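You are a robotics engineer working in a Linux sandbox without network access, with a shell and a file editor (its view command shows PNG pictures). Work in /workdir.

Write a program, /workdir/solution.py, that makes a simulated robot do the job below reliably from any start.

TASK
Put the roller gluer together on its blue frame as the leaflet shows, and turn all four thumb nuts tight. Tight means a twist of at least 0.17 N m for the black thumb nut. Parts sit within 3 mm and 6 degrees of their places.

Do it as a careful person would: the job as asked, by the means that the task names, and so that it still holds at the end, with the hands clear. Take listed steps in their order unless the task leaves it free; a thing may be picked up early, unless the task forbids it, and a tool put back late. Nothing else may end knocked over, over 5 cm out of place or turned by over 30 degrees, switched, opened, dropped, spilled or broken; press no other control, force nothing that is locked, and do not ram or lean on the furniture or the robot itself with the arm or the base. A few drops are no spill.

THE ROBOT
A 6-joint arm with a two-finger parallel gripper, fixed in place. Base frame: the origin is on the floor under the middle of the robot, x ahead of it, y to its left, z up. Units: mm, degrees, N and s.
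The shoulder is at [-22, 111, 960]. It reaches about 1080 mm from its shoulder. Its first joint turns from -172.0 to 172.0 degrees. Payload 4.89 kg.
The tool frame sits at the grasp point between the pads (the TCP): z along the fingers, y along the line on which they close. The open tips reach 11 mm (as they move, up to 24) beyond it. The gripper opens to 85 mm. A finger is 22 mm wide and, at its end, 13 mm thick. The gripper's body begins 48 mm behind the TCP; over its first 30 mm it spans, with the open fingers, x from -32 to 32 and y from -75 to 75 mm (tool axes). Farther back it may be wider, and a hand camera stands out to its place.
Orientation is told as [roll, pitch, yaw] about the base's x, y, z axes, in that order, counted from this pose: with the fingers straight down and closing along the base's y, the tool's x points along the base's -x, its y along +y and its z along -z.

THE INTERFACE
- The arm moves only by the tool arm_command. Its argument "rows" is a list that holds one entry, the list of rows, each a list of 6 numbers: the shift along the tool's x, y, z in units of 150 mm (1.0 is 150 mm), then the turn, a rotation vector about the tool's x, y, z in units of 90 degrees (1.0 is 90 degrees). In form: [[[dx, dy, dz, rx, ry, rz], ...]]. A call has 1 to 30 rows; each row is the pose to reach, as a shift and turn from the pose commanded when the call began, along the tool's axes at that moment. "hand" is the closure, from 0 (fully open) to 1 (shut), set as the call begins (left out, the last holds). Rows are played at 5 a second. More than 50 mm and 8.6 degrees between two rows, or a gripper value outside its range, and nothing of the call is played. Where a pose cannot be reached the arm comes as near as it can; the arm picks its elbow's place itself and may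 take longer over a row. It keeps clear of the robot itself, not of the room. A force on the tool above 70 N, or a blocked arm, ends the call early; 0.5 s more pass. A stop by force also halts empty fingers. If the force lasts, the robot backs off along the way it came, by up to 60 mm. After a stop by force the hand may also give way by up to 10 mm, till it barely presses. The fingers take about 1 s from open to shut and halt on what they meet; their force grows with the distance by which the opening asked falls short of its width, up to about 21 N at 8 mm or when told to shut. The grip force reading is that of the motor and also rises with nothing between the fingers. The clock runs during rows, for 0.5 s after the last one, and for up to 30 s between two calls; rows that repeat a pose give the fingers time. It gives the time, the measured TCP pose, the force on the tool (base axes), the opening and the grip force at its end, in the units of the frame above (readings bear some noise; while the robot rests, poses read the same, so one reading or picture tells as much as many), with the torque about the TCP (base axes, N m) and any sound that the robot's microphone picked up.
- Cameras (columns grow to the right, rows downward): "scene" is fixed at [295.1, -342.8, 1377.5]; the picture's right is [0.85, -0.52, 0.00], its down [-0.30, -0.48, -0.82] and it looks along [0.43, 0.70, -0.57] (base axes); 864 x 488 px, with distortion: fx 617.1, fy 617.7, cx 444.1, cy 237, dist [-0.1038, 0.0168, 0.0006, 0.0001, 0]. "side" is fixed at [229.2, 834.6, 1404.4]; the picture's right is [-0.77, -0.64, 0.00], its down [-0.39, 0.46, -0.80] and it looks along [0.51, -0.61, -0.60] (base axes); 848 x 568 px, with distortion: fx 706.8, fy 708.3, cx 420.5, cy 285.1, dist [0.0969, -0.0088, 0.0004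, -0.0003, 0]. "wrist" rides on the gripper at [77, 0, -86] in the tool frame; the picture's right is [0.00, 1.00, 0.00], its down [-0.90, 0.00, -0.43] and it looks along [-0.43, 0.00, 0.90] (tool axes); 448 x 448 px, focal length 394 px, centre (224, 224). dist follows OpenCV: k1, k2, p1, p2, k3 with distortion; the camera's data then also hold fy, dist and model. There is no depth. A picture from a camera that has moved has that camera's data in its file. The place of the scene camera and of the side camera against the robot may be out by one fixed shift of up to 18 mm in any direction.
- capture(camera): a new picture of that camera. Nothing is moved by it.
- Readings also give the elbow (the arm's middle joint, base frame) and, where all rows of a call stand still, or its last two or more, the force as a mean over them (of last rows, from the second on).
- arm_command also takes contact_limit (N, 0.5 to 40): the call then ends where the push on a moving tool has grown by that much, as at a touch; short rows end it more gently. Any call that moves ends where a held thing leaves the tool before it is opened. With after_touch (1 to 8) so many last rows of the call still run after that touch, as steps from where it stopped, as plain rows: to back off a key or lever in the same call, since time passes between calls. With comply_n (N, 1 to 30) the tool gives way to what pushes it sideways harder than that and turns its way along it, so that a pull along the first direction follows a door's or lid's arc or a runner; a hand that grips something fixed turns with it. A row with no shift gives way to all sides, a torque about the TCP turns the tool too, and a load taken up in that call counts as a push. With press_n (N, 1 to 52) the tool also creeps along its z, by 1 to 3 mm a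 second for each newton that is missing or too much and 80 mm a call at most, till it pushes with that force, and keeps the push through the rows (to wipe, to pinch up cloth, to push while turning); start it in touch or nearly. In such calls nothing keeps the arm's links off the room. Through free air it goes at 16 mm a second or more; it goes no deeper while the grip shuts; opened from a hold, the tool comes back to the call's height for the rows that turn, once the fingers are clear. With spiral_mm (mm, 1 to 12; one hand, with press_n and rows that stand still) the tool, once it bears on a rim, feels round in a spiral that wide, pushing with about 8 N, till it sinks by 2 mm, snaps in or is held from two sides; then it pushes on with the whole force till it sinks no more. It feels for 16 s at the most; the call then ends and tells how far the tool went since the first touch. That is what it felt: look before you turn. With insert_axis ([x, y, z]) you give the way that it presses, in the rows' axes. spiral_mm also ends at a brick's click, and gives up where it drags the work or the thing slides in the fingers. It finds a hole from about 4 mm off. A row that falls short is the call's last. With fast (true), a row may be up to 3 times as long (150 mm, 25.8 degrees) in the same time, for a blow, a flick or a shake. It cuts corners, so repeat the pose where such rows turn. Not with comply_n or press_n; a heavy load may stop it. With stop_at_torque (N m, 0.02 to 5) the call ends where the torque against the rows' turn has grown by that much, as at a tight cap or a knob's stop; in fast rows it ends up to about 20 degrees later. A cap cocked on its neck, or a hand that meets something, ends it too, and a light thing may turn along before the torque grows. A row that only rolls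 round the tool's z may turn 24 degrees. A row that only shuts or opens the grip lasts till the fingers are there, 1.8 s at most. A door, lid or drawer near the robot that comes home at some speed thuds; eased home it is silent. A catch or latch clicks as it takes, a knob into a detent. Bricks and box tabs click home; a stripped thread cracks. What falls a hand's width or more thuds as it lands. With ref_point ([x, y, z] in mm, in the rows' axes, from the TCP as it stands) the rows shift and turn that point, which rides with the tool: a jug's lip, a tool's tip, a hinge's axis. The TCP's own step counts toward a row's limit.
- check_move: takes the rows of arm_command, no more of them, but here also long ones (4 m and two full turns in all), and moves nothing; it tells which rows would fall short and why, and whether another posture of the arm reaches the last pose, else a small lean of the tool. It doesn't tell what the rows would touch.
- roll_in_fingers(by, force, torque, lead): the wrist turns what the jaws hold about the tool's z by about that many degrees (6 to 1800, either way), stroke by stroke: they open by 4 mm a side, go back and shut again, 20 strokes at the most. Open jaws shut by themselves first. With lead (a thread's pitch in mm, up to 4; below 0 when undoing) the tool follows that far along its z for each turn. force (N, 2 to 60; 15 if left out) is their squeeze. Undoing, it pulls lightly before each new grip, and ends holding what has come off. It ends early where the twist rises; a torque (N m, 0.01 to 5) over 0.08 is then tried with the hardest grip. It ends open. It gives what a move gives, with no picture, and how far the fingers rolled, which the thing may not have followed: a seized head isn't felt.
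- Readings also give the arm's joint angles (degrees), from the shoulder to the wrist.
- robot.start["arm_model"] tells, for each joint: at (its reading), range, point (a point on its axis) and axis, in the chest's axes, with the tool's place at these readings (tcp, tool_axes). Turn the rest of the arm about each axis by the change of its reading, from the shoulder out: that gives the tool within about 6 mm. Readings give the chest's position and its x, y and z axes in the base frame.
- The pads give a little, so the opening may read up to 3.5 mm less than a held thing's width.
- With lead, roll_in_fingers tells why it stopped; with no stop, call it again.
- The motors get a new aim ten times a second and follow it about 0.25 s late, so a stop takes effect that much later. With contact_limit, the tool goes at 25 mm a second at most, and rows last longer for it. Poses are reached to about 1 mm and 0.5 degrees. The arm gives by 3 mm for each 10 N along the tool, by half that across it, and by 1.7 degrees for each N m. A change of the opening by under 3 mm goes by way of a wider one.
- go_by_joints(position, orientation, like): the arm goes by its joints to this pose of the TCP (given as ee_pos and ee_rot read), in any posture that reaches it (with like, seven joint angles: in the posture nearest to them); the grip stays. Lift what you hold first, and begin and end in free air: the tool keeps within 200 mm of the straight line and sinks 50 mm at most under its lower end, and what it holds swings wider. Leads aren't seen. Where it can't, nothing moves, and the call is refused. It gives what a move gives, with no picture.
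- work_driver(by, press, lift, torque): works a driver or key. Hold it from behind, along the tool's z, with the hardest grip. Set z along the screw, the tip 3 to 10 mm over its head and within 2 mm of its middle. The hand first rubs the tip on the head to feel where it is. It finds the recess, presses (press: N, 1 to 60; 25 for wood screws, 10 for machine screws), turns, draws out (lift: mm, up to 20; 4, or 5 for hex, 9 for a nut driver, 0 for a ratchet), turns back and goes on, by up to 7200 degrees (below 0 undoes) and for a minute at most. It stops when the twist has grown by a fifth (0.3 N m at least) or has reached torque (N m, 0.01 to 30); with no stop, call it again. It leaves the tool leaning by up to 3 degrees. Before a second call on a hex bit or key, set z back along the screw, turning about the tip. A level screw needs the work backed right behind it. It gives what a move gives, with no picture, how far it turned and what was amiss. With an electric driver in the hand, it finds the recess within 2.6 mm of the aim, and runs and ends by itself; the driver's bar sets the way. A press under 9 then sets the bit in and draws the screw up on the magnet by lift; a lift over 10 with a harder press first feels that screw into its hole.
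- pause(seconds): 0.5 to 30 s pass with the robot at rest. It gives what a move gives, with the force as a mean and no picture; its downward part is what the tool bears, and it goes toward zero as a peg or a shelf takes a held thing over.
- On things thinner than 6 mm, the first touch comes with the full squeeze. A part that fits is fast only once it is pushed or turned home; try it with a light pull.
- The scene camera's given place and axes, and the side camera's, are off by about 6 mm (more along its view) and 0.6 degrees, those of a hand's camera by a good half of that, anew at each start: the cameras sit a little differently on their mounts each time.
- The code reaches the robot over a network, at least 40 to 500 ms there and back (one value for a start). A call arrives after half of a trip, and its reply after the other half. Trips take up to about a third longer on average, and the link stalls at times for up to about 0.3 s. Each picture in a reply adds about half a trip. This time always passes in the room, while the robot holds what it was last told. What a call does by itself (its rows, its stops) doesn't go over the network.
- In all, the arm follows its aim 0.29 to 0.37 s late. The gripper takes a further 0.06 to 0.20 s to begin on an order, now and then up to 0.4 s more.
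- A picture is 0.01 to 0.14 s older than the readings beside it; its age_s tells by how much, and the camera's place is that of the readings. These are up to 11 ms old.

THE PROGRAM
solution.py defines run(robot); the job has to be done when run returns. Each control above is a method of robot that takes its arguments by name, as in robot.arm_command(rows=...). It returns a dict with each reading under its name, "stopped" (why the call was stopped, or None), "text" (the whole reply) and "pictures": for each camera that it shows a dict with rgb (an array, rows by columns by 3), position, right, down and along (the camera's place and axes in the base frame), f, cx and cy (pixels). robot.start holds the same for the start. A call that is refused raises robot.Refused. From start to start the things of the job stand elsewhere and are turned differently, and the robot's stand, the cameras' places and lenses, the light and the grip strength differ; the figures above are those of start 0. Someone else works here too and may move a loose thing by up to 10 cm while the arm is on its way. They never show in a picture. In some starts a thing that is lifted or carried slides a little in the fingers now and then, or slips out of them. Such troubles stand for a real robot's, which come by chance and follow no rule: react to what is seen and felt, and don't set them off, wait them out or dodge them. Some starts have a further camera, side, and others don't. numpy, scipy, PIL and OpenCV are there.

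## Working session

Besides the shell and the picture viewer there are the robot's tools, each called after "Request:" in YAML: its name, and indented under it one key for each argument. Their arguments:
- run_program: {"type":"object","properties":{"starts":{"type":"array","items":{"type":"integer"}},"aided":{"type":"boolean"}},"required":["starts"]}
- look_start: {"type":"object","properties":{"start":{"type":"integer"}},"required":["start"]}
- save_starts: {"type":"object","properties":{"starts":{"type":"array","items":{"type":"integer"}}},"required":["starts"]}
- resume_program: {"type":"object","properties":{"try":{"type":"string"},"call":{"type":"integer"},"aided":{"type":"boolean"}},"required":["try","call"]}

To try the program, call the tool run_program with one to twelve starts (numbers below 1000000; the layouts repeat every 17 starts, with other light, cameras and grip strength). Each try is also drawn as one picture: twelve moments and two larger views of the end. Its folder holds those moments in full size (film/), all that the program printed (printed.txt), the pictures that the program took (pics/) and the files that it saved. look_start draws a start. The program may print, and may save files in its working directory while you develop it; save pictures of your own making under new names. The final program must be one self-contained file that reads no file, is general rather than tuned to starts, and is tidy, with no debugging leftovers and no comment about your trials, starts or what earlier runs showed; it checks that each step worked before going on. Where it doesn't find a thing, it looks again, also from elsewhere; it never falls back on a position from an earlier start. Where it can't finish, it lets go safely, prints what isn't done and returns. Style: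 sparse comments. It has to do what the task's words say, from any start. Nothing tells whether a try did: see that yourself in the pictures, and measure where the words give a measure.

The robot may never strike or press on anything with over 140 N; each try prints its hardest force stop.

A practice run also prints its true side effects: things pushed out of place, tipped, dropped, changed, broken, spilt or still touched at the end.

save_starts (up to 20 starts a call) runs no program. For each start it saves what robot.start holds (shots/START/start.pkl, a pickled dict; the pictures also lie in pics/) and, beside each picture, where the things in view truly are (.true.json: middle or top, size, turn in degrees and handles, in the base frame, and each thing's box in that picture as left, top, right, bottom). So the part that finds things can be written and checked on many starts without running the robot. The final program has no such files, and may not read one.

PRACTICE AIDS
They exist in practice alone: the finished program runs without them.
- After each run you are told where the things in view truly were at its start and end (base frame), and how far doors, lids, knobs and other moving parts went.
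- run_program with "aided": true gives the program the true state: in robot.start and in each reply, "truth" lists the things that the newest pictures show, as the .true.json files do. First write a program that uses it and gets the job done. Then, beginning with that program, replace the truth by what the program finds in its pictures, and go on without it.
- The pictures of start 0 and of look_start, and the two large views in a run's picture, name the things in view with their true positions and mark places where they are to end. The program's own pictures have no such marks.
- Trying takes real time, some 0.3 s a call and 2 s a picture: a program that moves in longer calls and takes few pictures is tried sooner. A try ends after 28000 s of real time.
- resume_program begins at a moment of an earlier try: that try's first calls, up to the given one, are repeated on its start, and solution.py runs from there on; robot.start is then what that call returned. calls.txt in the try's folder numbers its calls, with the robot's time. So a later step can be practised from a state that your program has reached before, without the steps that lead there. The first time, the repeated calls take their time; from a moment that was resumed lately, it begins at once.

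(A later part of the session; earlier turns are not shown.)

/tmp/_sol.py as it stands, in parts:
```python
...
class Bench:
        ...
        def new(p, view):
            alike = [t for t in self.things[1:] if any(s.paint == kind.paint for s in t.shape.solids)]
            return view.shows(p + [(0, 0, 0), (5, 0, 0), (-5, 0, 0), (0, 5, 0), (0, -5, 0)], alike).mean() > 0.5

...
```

```bash
cd /workdir && cat lg.sh && ls runs/037_start380 | head -30 && wc -l runs/037_start380/printed.txt && cat src/g_job.py
```

```text
#!/bin/bash
# lg.sh run from to : condensed log between call numbers
awk -v a=${2:-0} -v b=${3:-99999} '{n=substr($1,2)+0; if(n>=a&&n<=b) print}' /workdir/runs/$1/log.txt | sed -E 's/<step [^>]*> ?//; s/ +/ /g; s/\[ /[/g; s/ \]/]/g; s/-0\. /0 /g; s/(brass|white|red|orange|green|silver|yellow|cream|purple|black) //g; s/mean force: [^|]*\|//' | grep -v -E '^\[[0-9]+ [0-9]+s\] (= take True|= lower True|insert $|= tighten|= insert)' | cut -c1-${4:-200}
calls.txt
film
film.png
log.txt
o011.jpg
o012.jpg
o013.jpg
o014.jpg
o015.jpg
o016.jpg
o019.jpg
o020.jpg
o021.jpg
o022.jpg
o023.jpg
o024.jpg
o025.jpg
o026.jpg
o027.jpg
o028.jpg
o029.jpg
o030.jpg
o031.jpg
o032.jpg
o033.jpg
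o034.jpg
o035.jpg
o036.jpg
o037.jpg
o038.jpg
3 runs/037_start380/printed.txt


# ---------------------------------------------------------------- the job

# Where the camera is aimed round the frame, and the hand's roll and lean in each round of a search.
SURVEY = ((200, -30), (200, 170), (0, 190), (-210, 190), (-210, -30))
SLANTS = ((0, -18), (90, -18), (-90, -18), (90, 0), (-90, 0))


class Unfinished(Exception):
    pass


class Upset(Exception):
    """A move ended early, or what was held is gone."""


def seated(step, T, within):
    shift, swing = min((gap(T, place) for place in step.goal @ equals(step.kind)), key=lambda g: g[1])
    if step.kind.spin is not None:
        swing = min(angle(T[:3, :3] @ step.kind.spin, S[:3, :3] @ step.kind.spin) for S in equals(step.kind))
    return shift < within and swing < 5.5


class Job:
    def __init__(self, robot):
        self.robot, self.arm, self.bench = robot, Arm(robot), Bench()
        self.held, self.hold, self.grip_width, self.done, self.puzzles = None, None, 0, [], 0

    # -- moving and looking

    def space(self, *without):
        return Space(self.arm, self.bench, self.bench.others(self.held, *without), lenient=bool(self.held))

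    def site(self, *added):
        return Space(self.arm, self.bench, self.bench.others(*self.bench.loose()) + list(added))

    def check(self, went_through=True):
        if not went_through or self.held and self.arm.width < self.grip_width - 2.5:
            raise Upset

    def travel(self, T, opening=None):
        """Goes to T over whatever stands between, resting before the descent so as not to cut that corner."""
        arm, near = self.arm, self.arm.within_reach(raised(T, 14))
        points = [hand_shape(round(width)).skin for width in {arm.width, opening or arm.width}]
        points += [apply(self.hold, self.held.shape.skin)] if self.held else []
        up, across, down = self.space().route(arm.tool, near, np.vstack(points))
        if gap(arm.tool, up[-1])[0] > 3:
            self.check(arm.play(arm.rows(up, 20)))
        hand = {} if opening is None else {"hand": closure(opening)}
        rows = arm.rows(across, 30 if self.held else 42) + across[-1:] * min(len(down) - 1, 2)
        self.check(arm.play(rows + down[2:-1:3] + [near] + arm.line(near, T, 3) + [T], **hand))

    def look(self):
        view = self.arm.look()
        if not self.held:
            self.bench.chart(view)
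        return view

    def viewpoint(self, target, distance, roll=0, lean=-18):
        """A pose from which the hand's camera looks at the target, leaning outward as far as the reach asks."""
        arm, target = self.arm, np.array(target, float)
        side = cross(unit((target - arm.shoulder) * (1, 1, 0)), Z)
        for outward in range(0, 64, 4):
            T = arm.rolled(raised(pose(target), 200)[:3, 3], -Z, roll) @ pose(R=turn(Y, -lean))
            T = pose(target, turn(side, outward) @ T[:3, :3])
            camera = T @ arm.mount
            T = shifted(T, target - distance * camera[:3, 2] - camera[:3, 3])
            if arm.reaches(T, 12):
                break
        return arm.within_reach(T)

    def glance(self, *aim):
        """A view from high up, for as long as the bench is not known."""
        arm = self.arm
        if not arm.move(self.viewpoint(*aim), 40, rest=2):
            arm.move(arm.within_reach(raised(arm.tool, 30)), 10, rest=2)
        return arm.look()

    def view_of(self, target, distance, roll=0, lean=-18):
        T, space = self.viewpoint(target, distance, roll, lean), self.space()
        overlap = max(space.overlap(space.easy, T, hand_shape(85).skin), space.arm_overlap(T))
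        self.travel(raised(T, max(overlap + 15, 0)), 85)
        return self.look()

    def second_view(self, thing, first):
        """A view of the thing from a side that tells its depth in the first."""
        p, points, others = thing.T[:3, 3], apply(thing.T, thing.shape.skin[::5]), self.bench.others(thing)

        def merit(option):
            T = self.viewpoint(p, 230, *option)
            parallax = angle((T @ self.arm.mount)[:3, 3] - p, first.eye - p)
            return self.arm.would_show(T, points, others) + min(parallax, 22) / 40 - gap(T, self.arm.tool)[1] / 1000

        return self.view_of(p, 230, *max(itertools.product((0, 90, -90, 160), (-20, 5)), key=merit))

    # -- finding the frame and the parts

    def frame_guesses(self, view):
        found = []
        for _, p in sorted(blobs(view, "blue", 75, 30), key=lambda blob: -blob[0])[:4]:
            if 300 < norm((p - self.arm.shoulder)[:2]) < 1000:
                poses = [flat(p[0], p[1], 0, yaw) @ flat(0, 25, 0) for yaw in range(0, 360, 15)]
                fits = [search(FRAME, T, [view], leeway(6, (0, 0, 4))) for _, T in scan(FRAME, view, poses, 24)[:5]]
                found.append(max(fits, key=lambda fit: fit[1])[::-1])
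        return sorted(found, key=lambda guess: -guess[0])

    def find_frame(self):
        arm, pictures = self.arm, self.robot.start["pictures"]
        guesses = [guess for camera in ("scene", "side") if camera in pictures
                   for guess in self.frame_guesses(View(pictures[camera], arm.origin))]
        guesses.sort(key=lambda guess: -guess[0])
        places = [apply(T, (0, -30, 30)) for score, T in guesses[:3] if score > 0.4]
        places += [arm.shoulder * (1, 1, 0) + turn(Z, a) @ (650, 0, 30) for a in (0, 25, -25, 50, -50, 75, -75)]
        for place in places:
            view = self.glance(place, 360, 0, -15)
            for score, F in self.frame_guesses(view)[:1]:
                if score > 0.5 and (views := self.measure_frame(F, view)):
                    return views
        raise Unfinished("the blue frame was not found")

    def measure_frame(self, F, first):
        """Looks at the frame from all sides, corrects the camera's mount, and takes up the frame's axes."""
        arm, views = self.arm, [first]
        for roll, lean, distance in ((0, 5, 250), (95, 10, 270), (160, -15, 300), (-95, 10, 270)):
            views.append(self.glance(apply(F, (0, -25, 55)), distance, roll, lean))
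        for _ in range(3):
            F, support = calibrate(arm.mount, calibrate_roughly(arm.mount, F, views), views, (8, 6, 4, 3, 2, 2, 2))
            if support > 0.8:
                break
        if support < 0.68:
            arm.mount[:] = GIVEN_MOUNT
            return None
        views += [self.glance(apply(F, (x, y, 0)), 370) for x, y in SURVEY]
        F = calibrate(arm.mount, F, views, (4, 3, 2, 2, 1.5, 1.5))[0]
        arm.rebase(F)
        for view in views:
            view.tool = inv(F) @ view.tool
        return views

    def survey(self):
        bench, views = self.bench, self.find_frame()
        bench.find_cradle(views)
        for _ in range(2):
            bench.stock(views, views)
        for view in views:
            bench.chart(view)
        for x, y in ((0, -40), *SURVEY):
            if bench.missing():
                with contextlib.suppress(Upset):
                    views.append(self.view_of((x, y, 0), 340, 90))
                    bench.stock(views, views[-1:])
        bench.foreign, bench.overlooked = bench.unknown() > 0, bench.missing()

    def review(self, view, *known):
        """Fits anew the loose parts that have been nudged, and forgets those that are gone."""
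        bench = self.bench
        bench.follow_cradle(view)
        for thing in [thing for thing in bench.loose() if thing not in (self.held, *known)]:
            others = bench.others(thing)
            stencil = Stencil(view, thing.shape, thing.T, others)
            if stencil.share < 0.7:
                continue
            if stencil.score(thing.T[None])[0] < 0.3:
                if not bench.follow(thing, [view]):
                    bench.lose(thing)
            elif Sighting(thing.kind, thing.T, [view], leeway((1, 1, 0), 1), others, (3, 1.5)).edges < 0.68:
                bench.follow(thing, [view])

    def seek(self, step, everywhere=False):
        """Looks again where something was amiss, and then all over the bench for what was lost or is needed now."""
        bench, views = self.bench, []
        doubtful = [(*thing.T[:2, 3], 0) for thing in bench.doubtful]
        places = doubtful + [(0, -40, 40)] + [(x, y, 0) for x, y in SURVEY]
        for n, (slant, place) in enumerate(itertools.product(np.roll(SLANTS, -self.puzzles, 0), places)):
            wanted = {thing.kind for thing in bench.doubtful} | (set() if bench.loose(step.kind) else {step.kind})
            if n >= len(places if everywhere else doubtful) and not wanted & {*bench.missing()}:
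                break
            views = views[-3:] + [self.view_of(place, 340, *slant)]
            self.review(views[-1])
            known = list(bench.things)
            bench.find_in_place(step, views[-1])
            bench.stock(views, views[-1:], tumbled=True)
            for thing in bench.others(*known):
                bench.confirm(thing, views[-1], self.second_view(thing, views[-1]))
        bench.doubtful = []

    # -- taking and laying down

    def take(self, thing, plan, *purpose):
        """Picks the thing up; returns the plan by which it is held, or None."""
        arm, bench = self.arm, self.bench
        if (plan.cost > 40 or thing.shunned) and self.draw_out(thing):
            return None
        for _ in range(4):
            above = arm.within_reach(raised(thing.T @ plan.G, 70))
            self.travel(above, plan.opening)
            count, view = len(bench.things), self.look()
            if not bench.follow(thing, [view]):
                # The frame or a glare may hide it from here.
                if bench.follow(thing, [self.second_view(thing, view)]):
                    self.travel(above, plan.opening)
                else:
                    bench.lose(thing)
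            self.review(view, thing)
            if len(bench.things) < count:
                return None
            T = thing.T @ plan.G
            if self.space().cost(T, plan.width, plan.opening) == np.inf:
                plan = self.space().pick(thing, *purpose)
                if not plan:
                    return None
            elif max(gap(above, arm.within_reach(raised(T, 70)))) < 3:
                break
        T = thing.T @ plan.G
        arrived = self.close_in(T)
        if arrived:
            arm.grip(0)
        if not arrived or not 0.85 * plan.width - 4 < arm.width < plan.width + 3:
            thing.shunned.append(T)
            bench.doubtful.append(thing)
            if arrived:
                arm.grip(plan.opening)
            return None
        hold = inv(arm.tool) @ T @ inv(plan.H)
        self.held, self.grip_width, thing.shunned = thing, arm.width, []
        self.hold = shifted(hold, (inv(plan.H) - hold)[1, 3] * Y)
        return plan

    def close_in(self, T):
        """Lowers the empty hand to T; False if it touches something or does not get there."""
        arm = self.arm
        rows = arm.rows([arm.within_reach(raised(T, height)) for height in (55, 30)] + [raised(T, 9)], 8)
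        for _ in range(3):
            if not arm.play(rows + arm.line(rows[-1] if rows else arm.tool, T, 3) + [T], contact_limit=6):
                return False
            if not 1.6 < gap(arm.tool, T)[0] < 4.5:
                break
            rows = []
        return gap(arm.tool, T)[0] < 2.5

    def release(self, opening):
        thing, self.held = self.held, None
        thing.T = levelled(thing.kind, self.arm.tool @ self.hold)
        self.arm.grip(opening)
        return thing

    def parking_spots(self, space, R):
        """Poses on the bare bench in which the held part, turned by R, can be let go; the roomiest first."""
        arm, cells, kind, G = self.arm, self.bench.cells, self.held.kind, inv(self.hold)
        room, opening, options = space.room(), min(self.grip_width + 12, 85), []
        far = np.maximum(np.linalg.norm((cells - arm.shoulder)[..., :2], axis=2) - 850, 0)
        merit = np.minimum(room, kind.radius + 35) - 0.3 * far - 0.02 * np.linalg.norm(cells - arm.tool[:3, 3], axis=2)
        drop = max(-apply(kind.resting(R, 0, 0) @ G, hand_shape(round(self.grip_width)).skin)[:, 2].min(), 0)
        for _ in range(30):
            i = np.unravel_index(merit.argmax(), merit.shape)
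            for yaw in range(0, 360, 20):
                T = kind.resting(turn(Z, yaw) @ R, *cells[i][:2])
                clear = lookup(room, apply(T, kind.shape.skin), COARSE).min()
                cost = space.cost(raised(T, drop) @ G, self.grip_width, opening) if clear > 0 else np.inf
                if cost < np.inf:
                    options.append((cost - 0.3 * min(clear, 25) - 0.2 * merit[i], T, drop))
            merit[np.linalg.norm(cells - cells[i], axis=2) < 25] = -1e3
        return sorted(options, key=lambda option: option[0])

    def parking(self):
        """Where to put the held part down so that it can be taken again with ease."""
        kind, site = self.held.kind, self.site()
        goals = [Thing(step.kind.shape, step.goal) for step in STEPS]
        space = Space(self.arm, self.bench, self.bench.others(self.held) + goals, lenient=True)
        step = next(step for step in STEPS if step.kind is kind)
        turns, costs = stances(kind, inv(self.hold), self.grip_width)
        for k in np.unique(costs.round(), return_index=True)[1][:3]:
            options = []
            for cost, T, drop in self.parking_spots(space, turns[k])[:6]:
                again = space.pick(Thing(kind.shape, levelled(kind, T), kind), step, site)
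                options.append((cost + (again.cost if again else 1e3), raised(T, drop)))
            if options:
                return min(options, key=lambda option: option[0])[1]
        raise Unfinished(f"no room to lay down the {kind.name}")

    def touch_down(self, depth):
        T = self.parking() @ inv(self.hold)
        self.travel(raised(T, 15))
        self.arm.move(raised(T, -depth), 2, contact_limit=3)
        self.check()

    def lay_down(self):
        self.touch_down(8)
        thing = self.release(self.grip_width + 12)
        thing.T = rested(thing.kind, raised(thing.T, -apply(thing.T, thing.shape.skin)[:, 2].min()))
        thing.moves += 1

    def set_aside(self, thing, seen=()):
        plan = self.space().pick(thing)
        if not plan:
            self.uncover(thing, seen)
        elif self.take(thing, plan):
            self.lay_down()

    def draw_out(self, thing):
        """Draws a part into the open if the frame keeps the hand from a good grip on it, or if grips keep failing."""
        here, alone = self.site().pick(thing), Space(self.arm, self.bench, []).pick(thing)
        awkward = len(thing.shunned) > 2 or not here or alone and here.cost > alone.cost + 30
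        pull = awkward and thing.kind.spin is not X and self.space(thing).drag(thing)
        if pull:
            self.drag(thing, *pull)
        return bool(pull)

    def drag(self, thing, start, stroke):
        arm = self.arm
        self.travel(arm.within_reach(raised(start, 75)), 1)
        self.bench.lose(thing)
        self.check(self.close_in(raised(start, 12)))
        arm.move(raised(start, -2), 2, contact_limit=2)
        rows = [arm.tool] * 3 + arm.line(arm.tool, shifted(arm.tool, stroke), 2.5)
        arm.play(rows, press_n=3, insert_axis=arm.downward)
        arm.move(raised(arm.tool, 20), 10)

    def uncover(self, thing, seen=()):
        """Draws a part out of its corner, moves away a neighbour that keeps the hand from it, or looks at it anew."""
        if self.draw_out(thing):
            return
        near = [other for other in self.bench.loose() if other not in (thing, *seen) and apart(thing, other) < 60]
        near.sort(key=lambda other: (not self.space(other).pick(thing), apart(thing, other)))
        if near:
            return self.set_aside(near[0], (thing, *seen))
        if self.puzzles == 2:
            raise Unfinished(f"the {thing.kind.name} cannot be gripped")
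        self.puzzles += 1
        self.bench.lose(thing)

    def in_the_way(self, step, thing, plan):
        """A loose part that would hinder this step, or be hard to get at after it."""
        site = self.site()
        seat, after = site.seat(step, plan.H, plan.width), self.site(Thing(step.kind.shape, step.goal))
        points = apply(step.goal, step.kind.shape.skin)
        if seat:
            hand = hand_shape(round(plan.width + RELEASE)).skin
            points = np.vstack([points, apply(raised(seat.place, seat.above) @ plan.H, hand)])
        for other in self.bench.loose():
            near, far = norm((other.T - step.goal)[:2, 3]) < 190, norm(other.T[:2, 3] - self.arm.shoulder[:2]) > 950
            if other is not thing and other.moves < 3 and (near or far and site.pick(other)):
                if (lookup(grown(self.bench.heights([other], False), 4), points) - points[:, 2]).max() > -3:
                    return other
                later = after.pick(other)
                if not later or later.cost > 12 and (now := site.pick(other)) and later.cost > now.cost + 8:
                    return other
        return None

    def fetch(self, step):
        if self.bench.doubtful or not self.bench.loose(step.kind):
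            self.seek(step)
        if not self.bench.loose(step.kind):
            raise Unfinished(f"no {step.kind.name} was found")
        for thing in self.bench.loose(step.kind):
            if self.accept(step, thing):
                return None
            if step.kind is NUT and seated(step, shifted(thing.T, -2.5 * Z), 4.5):
                return self.tighten(step, thing)
        space, site = self.space(), self.site()
        plans = [(plan, thing) for thing in self.bench.loose(step.kind)
                 if not self.bench.pinned(thing) and (plan := space.pick(thing, step, site))]
        if not plans:
            return self.uncover(self.bench.loose(step.kind)[0])
        # Of two alike, the one nearer to the growing machine goes first.
        plan, thing = min(plans, key=lambda option: option[0].cost + 0.12 * norm(option[1].T[:2, 3] - (0, -60)))
        if other := self.in_the_way(step, thing, plan):
            return self.set_aside(other)
        plan = self.take(thing, plan, step, site)
        if plan and not plan.direct:
            self.lay_down()

    # -- putting parts in

    def sight_held(self, view):
        """Measures how the part lies between the fingers, assuming no more slip than the picture calls for."""
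        kind, axes = self.held.kind, view.tool[:3, :3]
        T, others = view.tool @ self.hold, self.bench.others(self.held)
        seen = Sighting(kind, T, [view], leeway((2, 0.3, 2), (0.3, 2, 0.3), axes), others)
        if not seen.sound or seen.merit < 1.97:
            spread = leeway((5, 0.3, 5), (0.3, 10, 0.3), axes)
            rival = Sighting(kind, search(kind.shape, T, [view], spread, others, 4)[0], [view], spread, others)
            seen = max(seen, rival, key=lambda s: s.merit)
        if not seen.plausible:
            return False
        if math.radians(gap(seen.T, T)[1]) * kind.shape.radius < 1.4:
            seen = Sighting(kind, pose(seen.T[:3, 3], T[:3, :3]), [view], leeway((2, 0.5, 2), 0, axes), others)
            still = Sighting(kind, T, [view], leeway((1, 1, 0), 0), others)
            if gap(still.T, T)[0] < 1 and still.edges + still.colour > seen.edges + seen.colour - 0.16:
                seen = still
        self.hold = inv(view.tool) @ seen.T
        return True

    def insert(self, step):
        arm, shift, failures = self.arm, None, 0
        for _ in range(7):
            seat = self.space().seat(step, inv(self.hold), self.grip_width + 1)
            if not seat or failures > 2:
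                break
            hover = raised(seat.place, step.entry + HOVER) @ inv(self.hold)
            if shift is not None and max(gap(hover, arm.tool)) < 4:
                place = shifted(seat.place, shift)
                if self.lower(step, place, seat.above):
                    if step.kind.spin is X:
                        self.centre_roller(place @ inv(self.hold))
                    return self.let_go(step, seat)
                failures += 1
            self.travel(hover)
            view = self.look()
            F = refine(FRAME, np.eye(4), [view], leeway((0.5, 0.5, 0), 0), self.bench.things[1:], (2, 1.5))[0]
            shift = np.clip(F[:3, 3], -1, 1) if self.sight_held(view) else None
        self.lay_down()

    def lower(self, step, place, above):
        """Lowers the part from just over the frame until it is home, feeling for the way in where it catches."""
        arm, T = self.arm, place @ inv(self.hold)
        outward = X if place[0, 3] > 0 else -X

        def height():
            return (arm.tool - T)[2, 3]

        def descend(start, limit, drift=0.0):
            end = shifted(start, ((T - start)[2, 3] + (above or -2.5)) * Z + drift * outward)
            arm.play([start] * 2 + arm.line(start, end, 5), contact_limit=limit)
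            self.check()
            return height() < above + 2.2

        # Bearings are kept outward in their guides, clear of the rollers' shoulders.
        drift = 0.7 * (step.kind in (LOWER, MIDDLE, TOP))
        if descend(raised(T, step.entry + HOVER / 2), 5, drift) and step.kind is not NUT:
            return True
        if step.kind is NUT:
            return self.start_thread(step)
        if height() > step.entry - 2.5:
            arm.feel(5, 2.5)
            self.check()
            if height() > step.entry - 1.5:
                return False
            if descend(arm.tool, 7, drift):
                return True
        line = arm.tool
        for size, way in itertools.product((1.1, 2.0), (outward, -outward, Y, -Y)):
            if descend(shifted(line, size * way + ((arm.tool - line)[2, 3] + 1.5) * Z), 8):
                return True
        return height() < above + 3.2

    def centre_roller(self, T):
        """Sets a roller down anew until it lies midway, where neither of its shoulders is in the bearings' way."""
        arm = self.arm
        for _ in range(4):
            x, _, z = (arm.tool - T)[:3, 3]
            if abs(x) < 0.7 and z < 0.6:
                break
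            arm.play([raised(arm.tool, 4), *[raised(T, 4)] * 3, raised(T, 1), raised(T, -2)], contact_limit=5)
            self.check()

    def start_thread(self, step):
        """Turns the held nut onto its stud; True if it then resists a light pull."""
        arm = self.arm
        arm.play([arm.tool] * 2, press_n=4)
        tool, room = inv(step.goal) @ arm.tool, np.clip(160 - arm.roll(arm.tool), 16, 180)
        arm.play([step.goal @ flat(0, 0, 0, -degrees) @ tool for degrees in np.arange(8, room, 8)], press_n=4)
        self.check()
        before = arm.tool
        arm.move(raised(before, 5), 2.5, contact_limit=6)
        self.check()
        return (arm.tool - before)[2, 3] < 2.5

    def let_go(self, step, seat):
        thing = self.release(self.grip_width + 1 + RELEASE)
        if step.kind is NUT:
            thing.T = raised(seat.place, step.entry)
            self.tighten(step, thing)
        else:
            thing.T = seat.place
            self.inspect(step, thing)

    def tighten(self, step, nut):
        arm = self.arm
        self.travel(arm.rolled(apply(step.goal, (0, 0, (nut.T - step.goal)[2, 3] + 21)), -Z, 0), 36)
        stops = [arm.twist(1200), arm.twist(900)]
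        while sum(stops) < 2 and len(stops) < 5:
            stops.append(arm.twist(600))
        nut.T, nut.tight = step.goal, sum(stops) == 2
        self.inspect(step, nut)

    def inspect(self, step, thing):
        """Looks whether the part has stayed in its place, from a second side if need be."""
        arm, others = self.arm, self.bench.others(thing)
        points, space = apply(thing.T, thing.shape.skin[::5]), self.space()
        options = [arm.within_reach(shifted(arm.tool, 65 * Z + arm.tool[:3, :2] @ aside))
                   for aside in itertools.product((0, -30), (0, 50, -50))]
        options = [raised(T, max(space.overlap(space.easy, T, hand_shape(60).skin) + 12, 0)) for T in options]
        best = min(options, key=lambda T: gap(T, arm.tool)[0] / 400 - arm.would_show(T, points, others))
        self.travel(best, max(arm.width, 60))
        views, expected = [self.look()], thing.T
        if self.bench.follow(thing, views, free=True):
            ray = unit(thing.T[:3, 3] - views[0].eye)
            thing.T = shifted(thing.T, ray * np.clip((step.goal - thing.T)[:3, 3] @ ray, -2, 2))
            if self.accept(step, thing):
                return
        views, thing.T = views + [self.second_view(thing, views[0])], expected
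        if self.bench.follow(thing, views, free=True):
            self.accept(step, thing)
        else:
            self.bench.lose(thing)

    def accept(self, step, thing):
        if seated(step, thing.T, 3.0 if thing.tight else 2.2) and (thing.tight or step.kind is not NUT):
            thing.T, thing.fitted = step.goal, True
            self.done.append(step)
        return thing.fitted

    # -- the whole

    def recover(self):
        """Notes the loss of the held part, and puts it down on bare bench if the fingers have caught it askew."""
        arm, thing = self.arm, self.held
        arm.note(self.robot.pause(seconds=1))
        if thing and arm.width < 0.7:
            thing.T, self.held = arm.tool @ self.hold, None
            self.bench.lose(thing)
        elif thing and abs(arm.width - self.grip_width) > 2.5:
            opening = max(self.grip_width, arm.width) + 12
            self.grip_width, self.hold = arm.width, shifted(self.hold, thing.shape.radius * Z)
            self.touch_down(thing.shape.radius)
            self.bench.lose(self.release(opening))
        arm.move(arm.within_reach(raised(arm.tool, 25)), 8)

    def fit(self, step):
        upset, before, self.puzzles = False, len(self.done), 0
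        for _ in range(30):
            try:
                if upset:
                    self.recover()
                elif self.held:
                    self.insert(step)
                else:
                    self.fetch(step)
                upset = False
            except (Upset, self.robot.Refused):
                upset = True
            if len(self.done) > before:
                return
        raise Unfinished(f"the {step.kind.name} would not go in")

    def work(self):
        bench = self.bench
        for step in STEPS:
            try:
                self.fit(step)
            except Unfinished:
                if self.held:
                    raise
                # What is believed about the loose parts may be wrong, so stock is taken anew.
                bench.things, bench.doubtful, bench.overlooked = bench.others(*bench.loose()), [], KINDS
                self.seek(step, everywhere=True)
                self.fit(step)

    def withdraw(self):
        """Puts down whatever is still held, and takes the hand up and clear."""
        arm, troubles = self.arm, (Unfinished, Upset, self.robot.Refused)
        with contextlib.suppress(*troubles):
            if self.held:
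                self.lay_down()
        with contextlib.suppress(*troubles):
            if self.held:
                arm.move(raised(arm.tool, -200), 5, contact_limit=3)
                self.release(self.grip_width + 12)
            arm.move(arm.within_reach(raised(arm.tool, max(260 - arm.tool[2, 3], 0))), 20)


def run(robot):
    job = Job(robot)
    try:
        job.survey()
        job.work()
        print("The gluer is together, and its four thumb nuts are tight.")
    except Exception as why:
        print(f"Stopped: {str(why) or type(why).__name__}.")
        print("Not fitted:", ", ".join(step.kind.name for step in STEPS[len(job.done):]))
    job.withdraw()
```

```bash
cd /workdir && ./lg.sh 037_start380 100 270 230
```

```text
[100 491s] follow [29] middle bearing True (0.81 0.98 0.99 sh1.0) d [-0.65 -0.24 0.] [0. 0. -0.]
[100 491s] close_in .
[101 494s] play True to [-148.3 -151.08 54.46] err [0.23 -0.15 -0.21] 0.34 f [-0.8 0. 0.]
[101 494s] = close_in True
[102 496s] = take <plan c4 w19/32 G[0. 0. 34.] t0>
[105 508s] held 30 True (0.70 0.95 0.94 sh1.0) (0.70 0.90 0.93 sh1.0) (0.68 0.91 0.93 sh1.0) (0.69 0.87 0.94 sh1.0) d [0.4 0.35 -0.] [0. 0 -0.] w 19.0 frame [-0.31 0.37 0.01] 416 554
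[105 508s] lower . 0
[106 514s] play False to [-52.71 0.38 96.85] err [0.56 0.14 2.99] 0.40 f [-0.2 0.7 -0.5]
[106 514s] at [-0.23 -0.02 0.49] shift [-0.29 0.25 -0.]
[110 520s] follow [31] middle bearing True (0.70 0.87 0.97 sh0.8) (0.70 0.88 0.96 sh0.8) d [-0.6 0.54 0.21] [1.1 -0.1 0.4]
[110 520s] ACCEPT 5 middle bearing [-0.6 0.55 0.14]
[110 521s] take <middle bearing [185. 10.9 20.5]> <plan c5 w19/32 G[0. 0. 34.] t0> .
[112 525s] follow [32] middle bearing True (0.90 1.00 0.98 sh1.0) d [-0.24 0.63 0.] [0. 0 -0.2]
[112 526s] close_in .
[113 528s] play True to [184.73 11.58 54.46] err [-0.52 -0.25 0.33] 0.37 f [-0.4 -0.2 0.3]
[113 528s] = close_in True
[114 530s] = take <plan c5 w19/32 G[0. 0. 34.] t0>
[117 543s] held 33 True (0.63 0.96 0.89 sh1.0) (0.65 0.91 0.91 sh1.0) (0.63 0.96 0.89 sh1.0) (0.65 0.91 0.92 sh1.0) d [-0.31 0.49 0.] [0 0 -0.] w 19.3 frame [-0.26 0.31 0.] 394 495
[117 543s] lower . 0
[118 551s] play False to [53.22 -0.63 97.39] err [-0.49 0.12 2.65] 0.29 f [-0.6 -0.3 -0.3]
[118 551s] at [0.27 -0.04 0.14] shift [-0.18 0.25 0.]
[122 557s] follow [34] middle bearing True (0.62 0.88 0.98 sh0.8) (0.63 0.88 0.97 sh0.8) d [0.47 -0.21 -0.22] [0.5 0. 0.3]
[122 557s] ACCEPT 6 middle bearing [0.47 -0.25 -0.06]
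[122 557s] take <press roller [136.8 -85.6 15.2]> <plan c2 w32/45 G[0. 0. 13.] t0> .
[124 563s] follow [35] press roller True (0.93 0.93 0.99 sh1.0) d [0.81 0.35 -2.13] [0 -0.6 0.1]
[124 563s] close_in .
[125 566s] play True to [137.45 -85.25 25.65] err [0.38 -0.04 -0.24] 0.13 f [-0.4 -0.2 0.1]
[125 566s] = close_in True
[126 567s] = take <plan c2 w32/45 G[0. 0. 13.] t0>
[130 580s] held 36 True (0.66 0.93 0.99 sh1.0) (0.67 0.93 0.99 sh1.0) (0.69 0.87 0.99 sh1.0) (0.67 0.86 0.99 sh1.0) d [-0.61 0.43 -0.01] [0 0. 0.] w 31.4 frame [0.06 -0.39 -0.02] 385 487
[130 580s] lower . 0
[131 583s] play True to [0.35 0.11 95.11] err [-0.01 0.4 0.52] 0.38 f [0.2 -0.7 -0.1]
[131 583s] at [-0.06 0.41 -1.98] shift [0.12 -0.31 -0.]
[131 583s] centre_roller .
[135 589s] follow [37] press roller True (0.56 0.92 0.99 sh1.0) (0.56 0.94 0.99 sh1.0) d [1.25 -0.29 -1.09] [0. -0.8 0.3]
[135 589s] ACCEPT 7 press roller [1.45 -0.28 -0.67]
[135 589s] take <top bearing [-155.8 -78.5 10.5]> <plan c9 w19/32 G[0. 0. 24.] t0> .
[138 597s] follow [38] top bearing True (0.99 1.00 0.85 sh1.0) d [-0.17 0.77 -0.] [0. 0. -0.1]
[138 597s] close_in .
[139 599s] play True to [-155.99 -77.78 34.46] err [-0.25 -0.29 0.3] 0.29 f [0 -0.4 0.2]
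[139 599s] = close_in True
[140 601s] = take <plan c9 w19/32 G[0. 0. 24.] t0>
[143 611s] held 39 True (0.97 0.93 0.97 sh0.9) (0.97 0.91 0.98 sh0.9) (0.95 0.85 0.98 sh0.9) d [-0.27 0.5 0.] [0. 0. 0.] w 19.3 frame [-0.68 0.22 -0.01] 277 384
[143 611s] lower . 0
[144 617s] play False to [-52.37 -0.3 118.36] err [0.23 0.16 2.22] 0.22 f [0.1 -0.6 0.5]
[144 617s] at [-0.47 0.2 -0.28] shift [-0.27 0.22 -0.]
[148 625s] follow [40] top bearing True (0.95 1.00 0.94 sh0.9) d [-0.37 -0.15 -0.72] [-0.5 -0.8 -0.1]
[148 625s] ACCEPT 8 top bearing [-0.36 -0.32 -0.08]
[148 626s] take <top bearing [-277.3 -57.6 10.5]> <plan c9 w19/32 G[0. 0. 24.] t0> .
[150 630s] follow [41] top bearing True (0.99 0.98 0.92 sh1.0) d [-0.06 0.63 0.] [0 0. -0.1]
[150 630s] close_in .
[151 632s] play True to [-277.31 -56.96 34.46] err [-0.03 -0.05 0.45] 0.33 f [0.4 0.4 -0.7]
[151 632s] = close_in True
[152 634s] = take <plan c9 w19/32 G[0. 0. 24.] t0>
[155 646s] held 42 True (0.97 0.97 0.94 sh1.0) (0.97 0.97 0.94 sh1.0) (0.97 0.93 0.96 sh1.0) d [-0.35 0.56 0.] [0 0. 0.] w 19.3 frame [-0.25 0.21 -0.04] 317 387
[155 646s] lower . 0
[156 651s] play False to [53.22 -0.23 118.5] err [-0.36 0.22 3.4] 0.20 f [-0.9 1.3 -0.9]
[156 651s] at [0.25 0.23 0.9] shift [-0.15 0.16 -0.]
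[160 657s] follow [43] top bearing True (0.97 0.98 0.94 sh0.9) d [-0.52 0.01 -0.95] [0.3 -0.1 0.7]
[160 657s] ACCEPT 9 top bearing [-0.5 -0.34 -0.13]
[160 658s] take <bridge plate [220.3 112. 13.]> <plan c1 w12/25 G[0. 0. 27.] t0> .
[162 662s] follow [44] bridge plate True (0.93 0.99 0.96 sh0.9) d [-0.36 0.35 0.] [0. 0 0.]
[162 662s] close_in .
[163 664s] play True to [219.92 112.37 39.64] err [-0.56 0.14 0.] 0.16 f [-0.2 0.3 -0.9]
[163 664s] = close_in True
[164 665s] = take <plan c1 w12/25 G[0. 0. 27.] t0>
[167 673s] held 45 True (0.83 0.93 0.96 sh0.7) (0.84 0.94 0.96 sh0.7) (0.84 0.93 0.96 sh0.7) d [-0.31 0.37 0.] [0. 0. -0.] w 12.2 frame [-0.2 -0.14 -0.02] 249 488
[167 673s] lower . 0
[168 677s] play False to [0.06 0.23 144.25] err [0.21 0.53 2.29] 0.36 f [-0.3 -0.5 -1.9]
[168 677s] at [0.31 0.63 -0.22] shift [-0.15 -0.08 -0.]
[172 684s] follow [46] bridge plate True (0.79 0.91 0.98 sh0.9) d [-0.4 0.55 -1.36] [0.7 0 0.3]
[172 684s] ACCEPT 10 bridge plate [0.17 0.19 -0.02]
[172 684s] take <rubber buffer [156.8 -29.3 5.]> <plan c11 w18/31 G[0. 0. 22.] t0> .
[174 690s] follow [47] rubber buffer True (0.88 0.98 0.86 sh1.0) d [-0.33 0.71 0.] [0 0. 0.]
[174 690s] close_in .
[175 693s] play True to [156.43 -28.58 26.5] err [-0.26 0.05 0.13] 0.34 f [-0.4 -1.2 -0.5]
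[175 693s] = close_in True
[177 695s] seek 
[180 700s] view 48 [156. -29. 0.] missing []
[180 700s] follow [48] rubber buffer False (-0.00 0.00 0.99 sh1.0) (0.00 0.00 0.99 sh1.0) d [0. 0. 0.] [0. 0. 0.]
[180 700s] lose <rubber buffer [156.4 -28.6 5.]>
[180 702s] found True <rubber buffer [97.2 2.1 5.]> up[0. 0 1.]
[180 702s] second_view <rubber buffer [97.2 2.1 5.]> .
[182 707s] view 49 [97. 2. 5.] missing []
[182 707s] = second_view .
[182 707s] confirm <rubber buffer [97.2 2.1 5.]> 48 49
[182 710s] kept <rubber buffer [97.1 2.4 5.]> up[0. 0. 1.]
[182 712s] set_aside <rubber buffer [97.1 2.4 5.]>
[182 712s] uncover <rubber buffer [97.1 2.4 5.]> .
[182 729s] set_aside <thumb nut [128.3 50.9 8.]> .
[182 729s] take <thumb nut [128.3 50.9 8.]> <plan c0 w24/36 G[0. 0. 21.] t0 ASIDE>
[184 739s] follow [50] thumb nut True (0.93 0.97 0.98 sh1.0) d [-0.07 0.58 -0.] [0 0. 0.]
[184 739s] close_in .
[185 742s] play True to [128.23 51.52 29.24] err [-0.42 0.16 -0.7] 0.33 f [0.7 -0.2 -0.9]
[185 742s] = close_in True
[186 744s] = take <plan c0 w24/36 G[0. 0. 21.] t0 ASIDE>
[186 744s] lay_down
[189 755s] play False to [184. 52.02 20.73] err [0.41 -0.17 7.86] 0.16 f [-0.6 -0.9 -0.4]
[190 757s] set_aside <rubber buffer [97.1 2.4 5.]>
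[190 757s] uncover <rubber buffer [97.1 2.4 5.]> .
[190 768s] lose <rubber buffer [97.1 2.4 5.]>
[190 768s] seek 
[193 779s] view 51 [97. 2. 0.] missing ['rubber buffer']
[193 780s] found True <rubber buffer [97.5 2.2 5.]> up[0. 0 1.]
[193 780s] second_view <rubber buffer [97.5 2.2 5.]> .
[196 787s] view 52 [97. 2. 5.] missing []
[196 787s] = second_view .
[196 787s] confirm <rubber buffer [97.5 2.2 5.]> 51 52
[196 788s] kept <rubber buffer [97.5 2.3 5.]> up[0 0 1.]
[196 788s] take <rubber buffer [169. 240. 5.]> <plan c11 w18/31 G[0. 0. 22.] t0> .
[198 796s] follow [53] rubber buffer True (0.85 1.00 0.73 sh1.0) d [0.14 0.37 -0.] [0. 0 0.]
[198 796s] close_in .
[199 798s] play True to [169.1 240.38 26.5] err [-0.17 0.48 0.77] 0.28 f [0.5 0.2 0.3]
[199 798s] = close_in True
[200 800s] = take <plan c11 w18/31 G[0. 0. 22.] t0>
[203 810s] held 54 True (0.78 0.88 0.87 sh1.0) (0.77 0.92 0.89 sh1.0) (0.77 0.91 0.89 sh1.0) (0.77 0.92 0.89 sh1.0) d [-0.88 0.41 -0.] [0. 0. -0.] w 16.8 frame [-0.01 0.14 -0.01] 206 250
[203 810s] lower . 0
[204 813s] play True to [52.34 19.06 139.87] err [-0.35 0.19 0.64] 0.37 f [-0.7 -0.3 0.6]
[204 813s] at [-0.24 0.28 -1.86] shift [-0.03 0.13 -0.]
[208 821s] follow [55] rubber buffer True (0.84 0.91 0.91 sh0.9) d [0.07 0.11 -1.82] [-2.4 0.3 0.]
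[208 821s] ACCEPT 11 rubber buffer [0.08 -0.58 -0.25]
[208 821s] take <rubber buffer [97.5 2.3 5.]> <plan c89 w18/31 G[12. 0. 23.] t10 ASIDE> .
[210 849s] follow [56] rubber buffer True (0.86 0.98 0.90 sh1.0) d [0.09 -0.01 -0.] [0. 0 0.]
[210 849s] close_in .
[211 851s] play True to [109.66 1.86 27.67] err [0.34 0.14 -0.14] 0.22 f [0.2 -0.4 -0.5]
[211 851s] = close_in True
[212 853s] = take <plan c89 w18/31 G[12. 0. 23.] t10 ASIDE>
[212 853s] lay_down
[215 877s] play False to [125.87 -64.37 19.83] err [-0.51 -0.75 11.82] 0.12 f [-0.5 0.3 0.5]
[216 879s] take <rubber buffer [127.5 -52.7 5.]> <plan c12 w18/31 G[0. 0. 22.] t0> .
[219 885s] follow [57] rubber buffer True (0.07 0.25 0.55 sh1.0) (0.88 0.98 0.86 sh1.0) d [-2.78 -6.22 0.] [0 0. -3.3]
[222 889s] follow [58] rubber buffer True (0.89 0.97 0.86 sh1.0) d [-0.24 -0.12 0.] [0 0. 0.]
[222 889s] close_in .
[223 892s] play True to [124.51 -59.07 26.5] err [0.45 -0.44 -0.24] 0.17 f [0.4 0.5 0.6]
[223 892s] = close_in True
[224 893s] = take <plan c12 w18/31 G[0. 0. 22.] t0>
[227 903s] held 59 True (0.69 0.90 0.82 sh1.0) (0.72 0.96 0.80 sh1.0) (0.71 0.95 0.80 sh1.0) (0.69 0.93 0.80 sh1.0) d [-0.04 0.19 -0.] [0 0. 0.] w 17.7 frame [-0.26 0.22 0.] 312 396
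[227 903s] lower . 0
[228 908s] play False to [-51.94 -19.57 139.06] err [-0.19 -0.34 5.73] 0.38 f [-0.3 0.4 0.]
[229 914s] play False to [-53.23 -19.91 139.06] err [0.9 0.1 5.53] 0.00 f [-0.8 0.7 1.3]
[230 918s] play False to [-51.03 -19.91 139.06] err [-0.8 -0.2 5.63] 0.00 f [-0.5 0.3 2.4]
[231 923s] play False to [-52.13 -18.81 139.06] err [0.2 -0.3 5.63] 0.00 f [-0.3 0.2 0.9]
[232 928s] play False to [-52.13 -21.01 139.06] err [0.1 0.7 5.63] 0.36 f [-0.5 0.1 1.]
[233 933s] play False to [-54.13 -19.91 139.06] err [1.5 0.1 5.13] 0.22 f [2.2 2.1 0.]
[234 936s] play False to [-50.13 -19.91 139.06] err [-1.8 -0.3 5.53] 0.51 f [-1.2 -0.1 2.]
[235 942s] play False to [-52.13 -17.91 139.06] err [0.2 -0.7 5.63] 0.10 f [-0.1 0.6 0.6]
[236 948s] play False to [-52.13 -21.91 139.06] err [-0.1 1.9 5.53] 0.17 f [0. 0.3 0.4]
[236 948s] at [-0.36 -0.54 3.03] shift [-0.25 0.24 0.]
[240 961s] follow [60] rubber buffer True (0.69 0.92 0.86 sh0.9) (0.67 0.85 0.85 sh0.9) d [-0.24 0.65 1.12] [0 -4.1 -1.2]
[240 961s] ACCEPT 12 rubber buffer [-0.32 0.94 0.44]
[240 962s] take <thumb nut [90.8 -114.4 8.]> <plan c1 w24/36 G[0. 0. 21.] t0> .
[242 967s] follow [61] thumb nut True (0.93 0.96 0.99 sh1.0) d [0.06 0.71 0.] [0 0 0.]
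[242 967s] close_in .
[243 970s] play True to [90.87 -113.73 29.24] err [0.27 -1.07 0.1] 0.31 f [-0.1 -0.4 0.7]
[243 970s] = close_in True
[244 972s] = take <plan c1 w24/36 G[0. 0. 21.] t0>
[247 981s] held 62 True (0.46 0.93 0.86 sh1.0) (0.47 0.95 0.86 sh1.0) (0.46 0.89 0.87 sh1.0) (0.46 0.90 0.87 sh1.0) d [0.55 0.49 -0.] [0 0. -0.] w 24.0 frame [0.17 0.09 0.] 210 253
[250 992s] held 63 True (0.48 0.90 0.85 sh1.0) (0.49 0.89 0.85 sh1.0) (0.47 0.81 0.87 sh1.0) (0.47 0.81 0.87 sh1.0) d [0 -0.03 0.] [0. 0. -0.] w 24.0 frame [-0.14 -0.08 0.] 207 250
[250 992s] lower . 0
[251 996s] play False to [52.25 20.04 151.94] err [0.37 -0.06 16.57] 0.26 f [-0.5 -0.4 0.2]
[251 996s] start_thread 
[252 999s] play True to [52.61 19.97 168.51] err [-0.1 0.2 -0.4] 0.10 f [-0.6 0.5 4.5]
[253 1014s] play True to [51.86 18.67 168.11] err [0.65 1.01 0.3] 0.10 f [2.5 -0.2 3.3]
[254 1017s] play True to [52.51 19.67 173.4] err [-0.7 -0.51 -2.7] 0.20 f [0. 0.9 -0.1]
[254 1017s] = start_thread True
[254 1017s] at [0.01 0.36 16.27] shift [-0.12 -0.07 0.]
[255 1020s] tighten <thumb nut [52. 19.5 138.]>
[258 1079s] roll_in_fingers {'by': 1200, 'torque': 0.25, 'lead': 1.0} ->  heard: thud, thud | fingers rolled: 330.0 | strokes: 3 | stopped: the grip shut on nothing
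[259 1082s] roll_in_fingers {'by': 900, 'torque': 0.25, 'lead': 1.0} ->  fingers rolled: 0.0 | strokes: 0 | stopped: the jaws are shut, and hold nothing
[260 1084s] roll_in_fingers {'by': 600, 'torque': 0.25, 'lead': 1.0} ->  fingers rolled: 0.0 | strokes: 0 | stopped: the jaws are shut, and hold nothing
[261 1086s] roll_in_fingers {'by': 600, 'torque': 0.25, 'lead': 1.0} ->  fingers rolled: 0.0 | strokes: 0 | stopped: the jaws are shut, and hold nothing
[262 1088s] roll_in_fingers {'by': 600, 'torque': 0.25, 'lead': 1.0} ->  fingers rolled: 0.0 | strokes: 0 | stopped: the jaws are shut, and hold nothing
[265 1092s] follow [64] thumb nut False (0.11 0.39 0.99 sh1.0) (0.08 0.31 0.99 sh1.0) d [0. 0. 0.] [0. 0. 0.]
[265 1092s] second_view <thumb nut [52. 19.5 133.]> .
[268 1098s] view 65 [52. 20. 133.] missing []
[268 1098s] = second_view .
[268 1098s] follow [64, 65] thumb nut False (0.07 0.36 1.00 sh1.0) (0.10 0.37 1.00 sh1.0) d [0. 0. 0.] [0. 0. 0.]
[268 1098s] lose <thumb nut [52. 19.5 133.]>
[268 1098s] seek 
[270 1105s] view 66 [52. 20. 0.] missing ['thumb nut']
```

View /workdir/runs/037_start380/film.png

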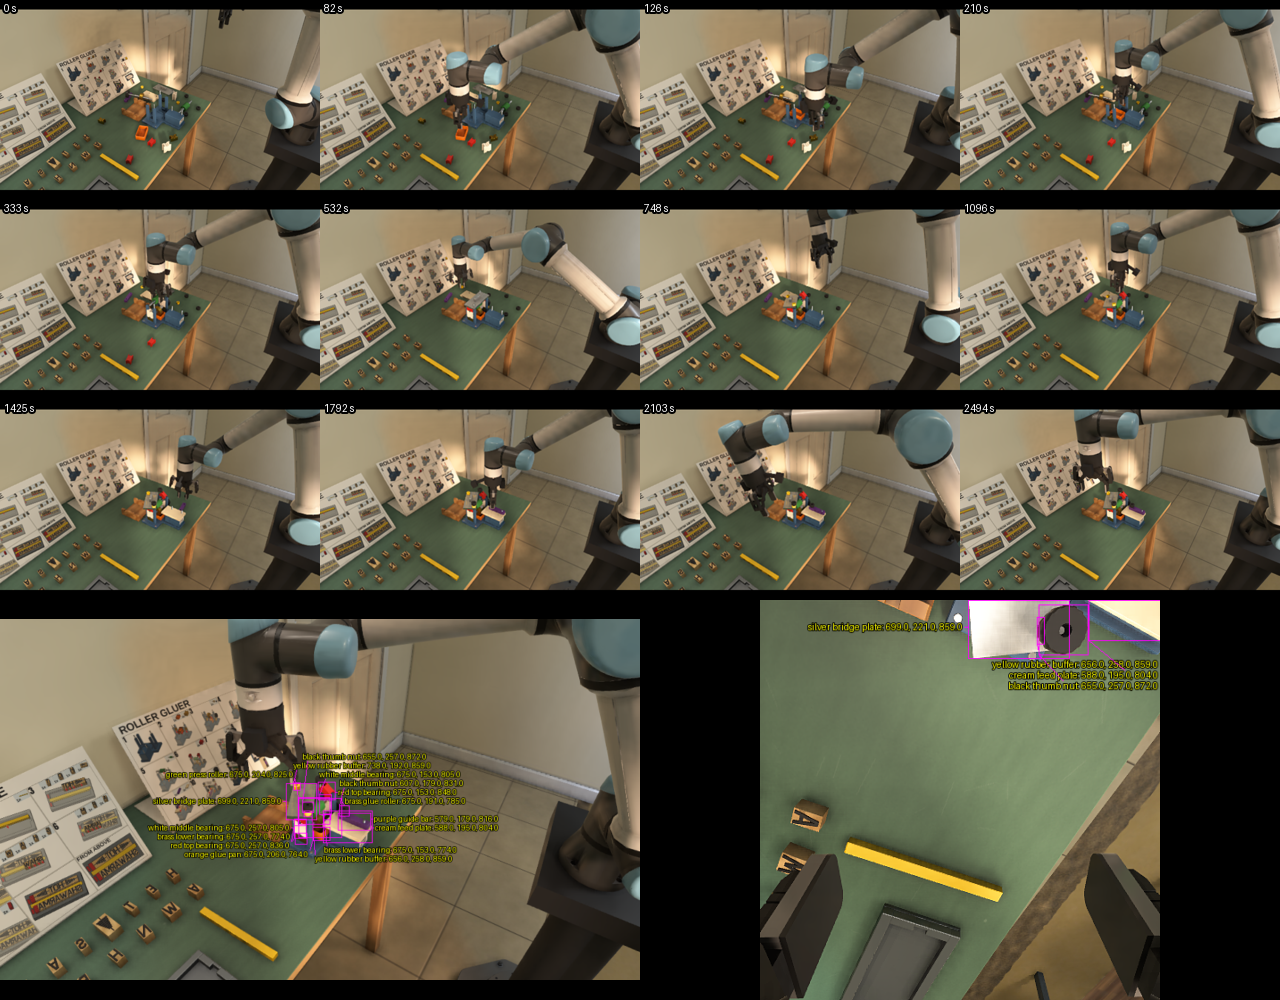

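```bash
cd /workdir && grep -n -E '^\[(2[2-6][0-9]) ' runs/037_start380/log.txt | cut -c1-420 | sed -n '28,75p'; sed -n '250,262p' runs/037_start380/calls.txt | cut -c1-260; cat runs/037_start380/printed.txt | cut -c1-600; python - <<'E'
from PIL import Image
ims=[Image.open(f'/workdir/runs/037_start380/o{n:03d}.jpg').resize((448,448)) for n in (59,60,62,63,64,65)]
W=Image.new('RGB',(448*3,448*2))
for i,im in enumerate(ims): W.paste(im,(448*(i%3),448*(i//3)))
W.save('/workdir/m_a.png')
E
```

```text
259:[244 972s] insert <step black thumb nut [ 52.   19.5 133. ]>
260:[247 981s]    held 62 True (0.46 0.93 0.86 sh1.0) (0.47 0.95 0.86 sh1.0) (0.46 0.89 0.87 sh1.0) (0.46 0.90 0.87 sh1.0) d [ 0.55  0.49 -0.  ] [-0.  0. -0.] w 24.0 frame [0.17 0.09 0.  ] 210 253
261:[250 992s]    held 63 True (0.48 0.90 0.85 sh1.0) (0.49 0.89 0.85 sh1.0) (0.47 0.81 0.87 sh1.0) (0.47 0.81 0.87 sh1.0) d [-0.   -0.03  0.  ] [ 0.  0. -0.] w 24.0 frame [-0.14 -0.08  0.  ] 207 250
262:[250 992s] lower <step black thumb nut [ 52.   19.5 133. ]> . 0
263:[251 996s]       play False to [ 52.25  20.04 151.94] err [ 0.37 -0.06 16.57] 0.26 f [-0.5 -0.4  0.2]
264:[251 996s] start_thread <step black thumb nut [ 52.   19.5 133. ]>
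265:[252 999s]       play True to [ 52.61  19.97 168.51] err [-0.1  0.2 -0.4] 0.10 f [-0.6  0.5  4.5]
266:[253 1014s]       play True to [ 51.86  18.67 168.11] err [0.65 1.01 0.3 ] 0.10 f [ 2.5 -0.2  3.3]
267:[254 1017s]       play True to [ 52.51  19.67 173.4 ] err [-0.7  -0.51 -2.7 ] 0.20 f [ 0.   0.9 -0.1]
268:[254 1017s]   = start_thread True
269:[254 1017s]   = lower True
270:[254 1017s]       at [ 0.01  0.36 16.27] shift [-0.12 -0.07  0.  ]
271:[255 1020s] tighten <step black thumb nut [ 52.   19.5 133. ]> <black thumb nut [ 52.   19.5 138. ]>
272:[258 1079s]    roll_in_fingers {'by': 1200, 'torque': 0.25, 'lead': 1.0} -> mean force: [-0.15, 0.05, -0.2] | heard: thud, thud | fingers rolled: 330.0 | strokes: 3 | stopped: the grip shut on nothing
273:[259 1082s]    roll_in_fingers {'by': 900, 'torque': 0.25, 'lead': 1.0} -> mean force: [0.05, -0.11, -0.04] | fingers rolled: 0.0 | strokes: 0 | stopped: the jaws are shut, and hold nothing
274:[260 1084s]    roll_in_fingers {'by': 600, 'torque': 0.25, 'lead': 1.0} -> mean force: [-0.17, -0.17, 0.13] | fingers rolled: 0.0 | strokes: 0 | stopped: the jaws are shut, and hold nothing
275:[261 1086s]    roll_in_fingers {'by': 600, 'torque': 0.25, 'lead': 1.0} -> mean force: [0.01, 0.05, -0.05] | fingers rolled: 0.0 | strokes: 0 | stopped: the jaws are shut, and hold nothing
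276:[262 1088s]    roll_in_fingers {'by': 600, 'torque': 0.25, 'lead': 1.0} -> mean force: [-0.02, -0.02, 0.12] | fingers rolled: 0.0 | strokes: 0 | stopped: the jaws are shut, and hold nothing
277:[265 1092s]    follow [64] black thumb nut False (0.11 0.39 0.99 sh1.0) (0.08 0.31 0.99 sh1.0) d [0. 0. 0.] [0. 0. 0.]
278:[265 1092s] second_view <black thumb nut [ 52.   19.5 133. ]> .
279:[268 1098s]    view 65 [ 52.  20. 133.] missing []
280:[268 1098s]   = second_view .
281:[268 1098s]    follow [64, 65] black thumb nut False (0.07 0.36 1.00 sh1.0) (0.10 0.37 1.00 sh1.0) d [0. 0. 0.] [0. 0. 0.]
282:[268 1098s] lose <black thumb nut [ 52.   19.5 133. ]>
283:[268 1098s] seek <step black thumb nut [ 52.   19.5 133. ]>
250 658.3 s capture
251 660.1 s arm_command
252 661.4 s arm_command
253 666.0 s arm_command
254 667.5 s arm_command
255 669.0 s arm_command
256 670.1 s arm_command
257 676.8 s arm_command
258 710.0 s roll_in_fingers
259 712.4 s roll_in_fingers
260 714.7 s roll_in_fingers
261 717.1 s roll_in_fingers
262 719.4 s roll_in_fingers
Stopped: no black thumb nut was found.
Not fitted: black thumb nut
done 17 calls 760 3333s MB 372 cpu 470
```

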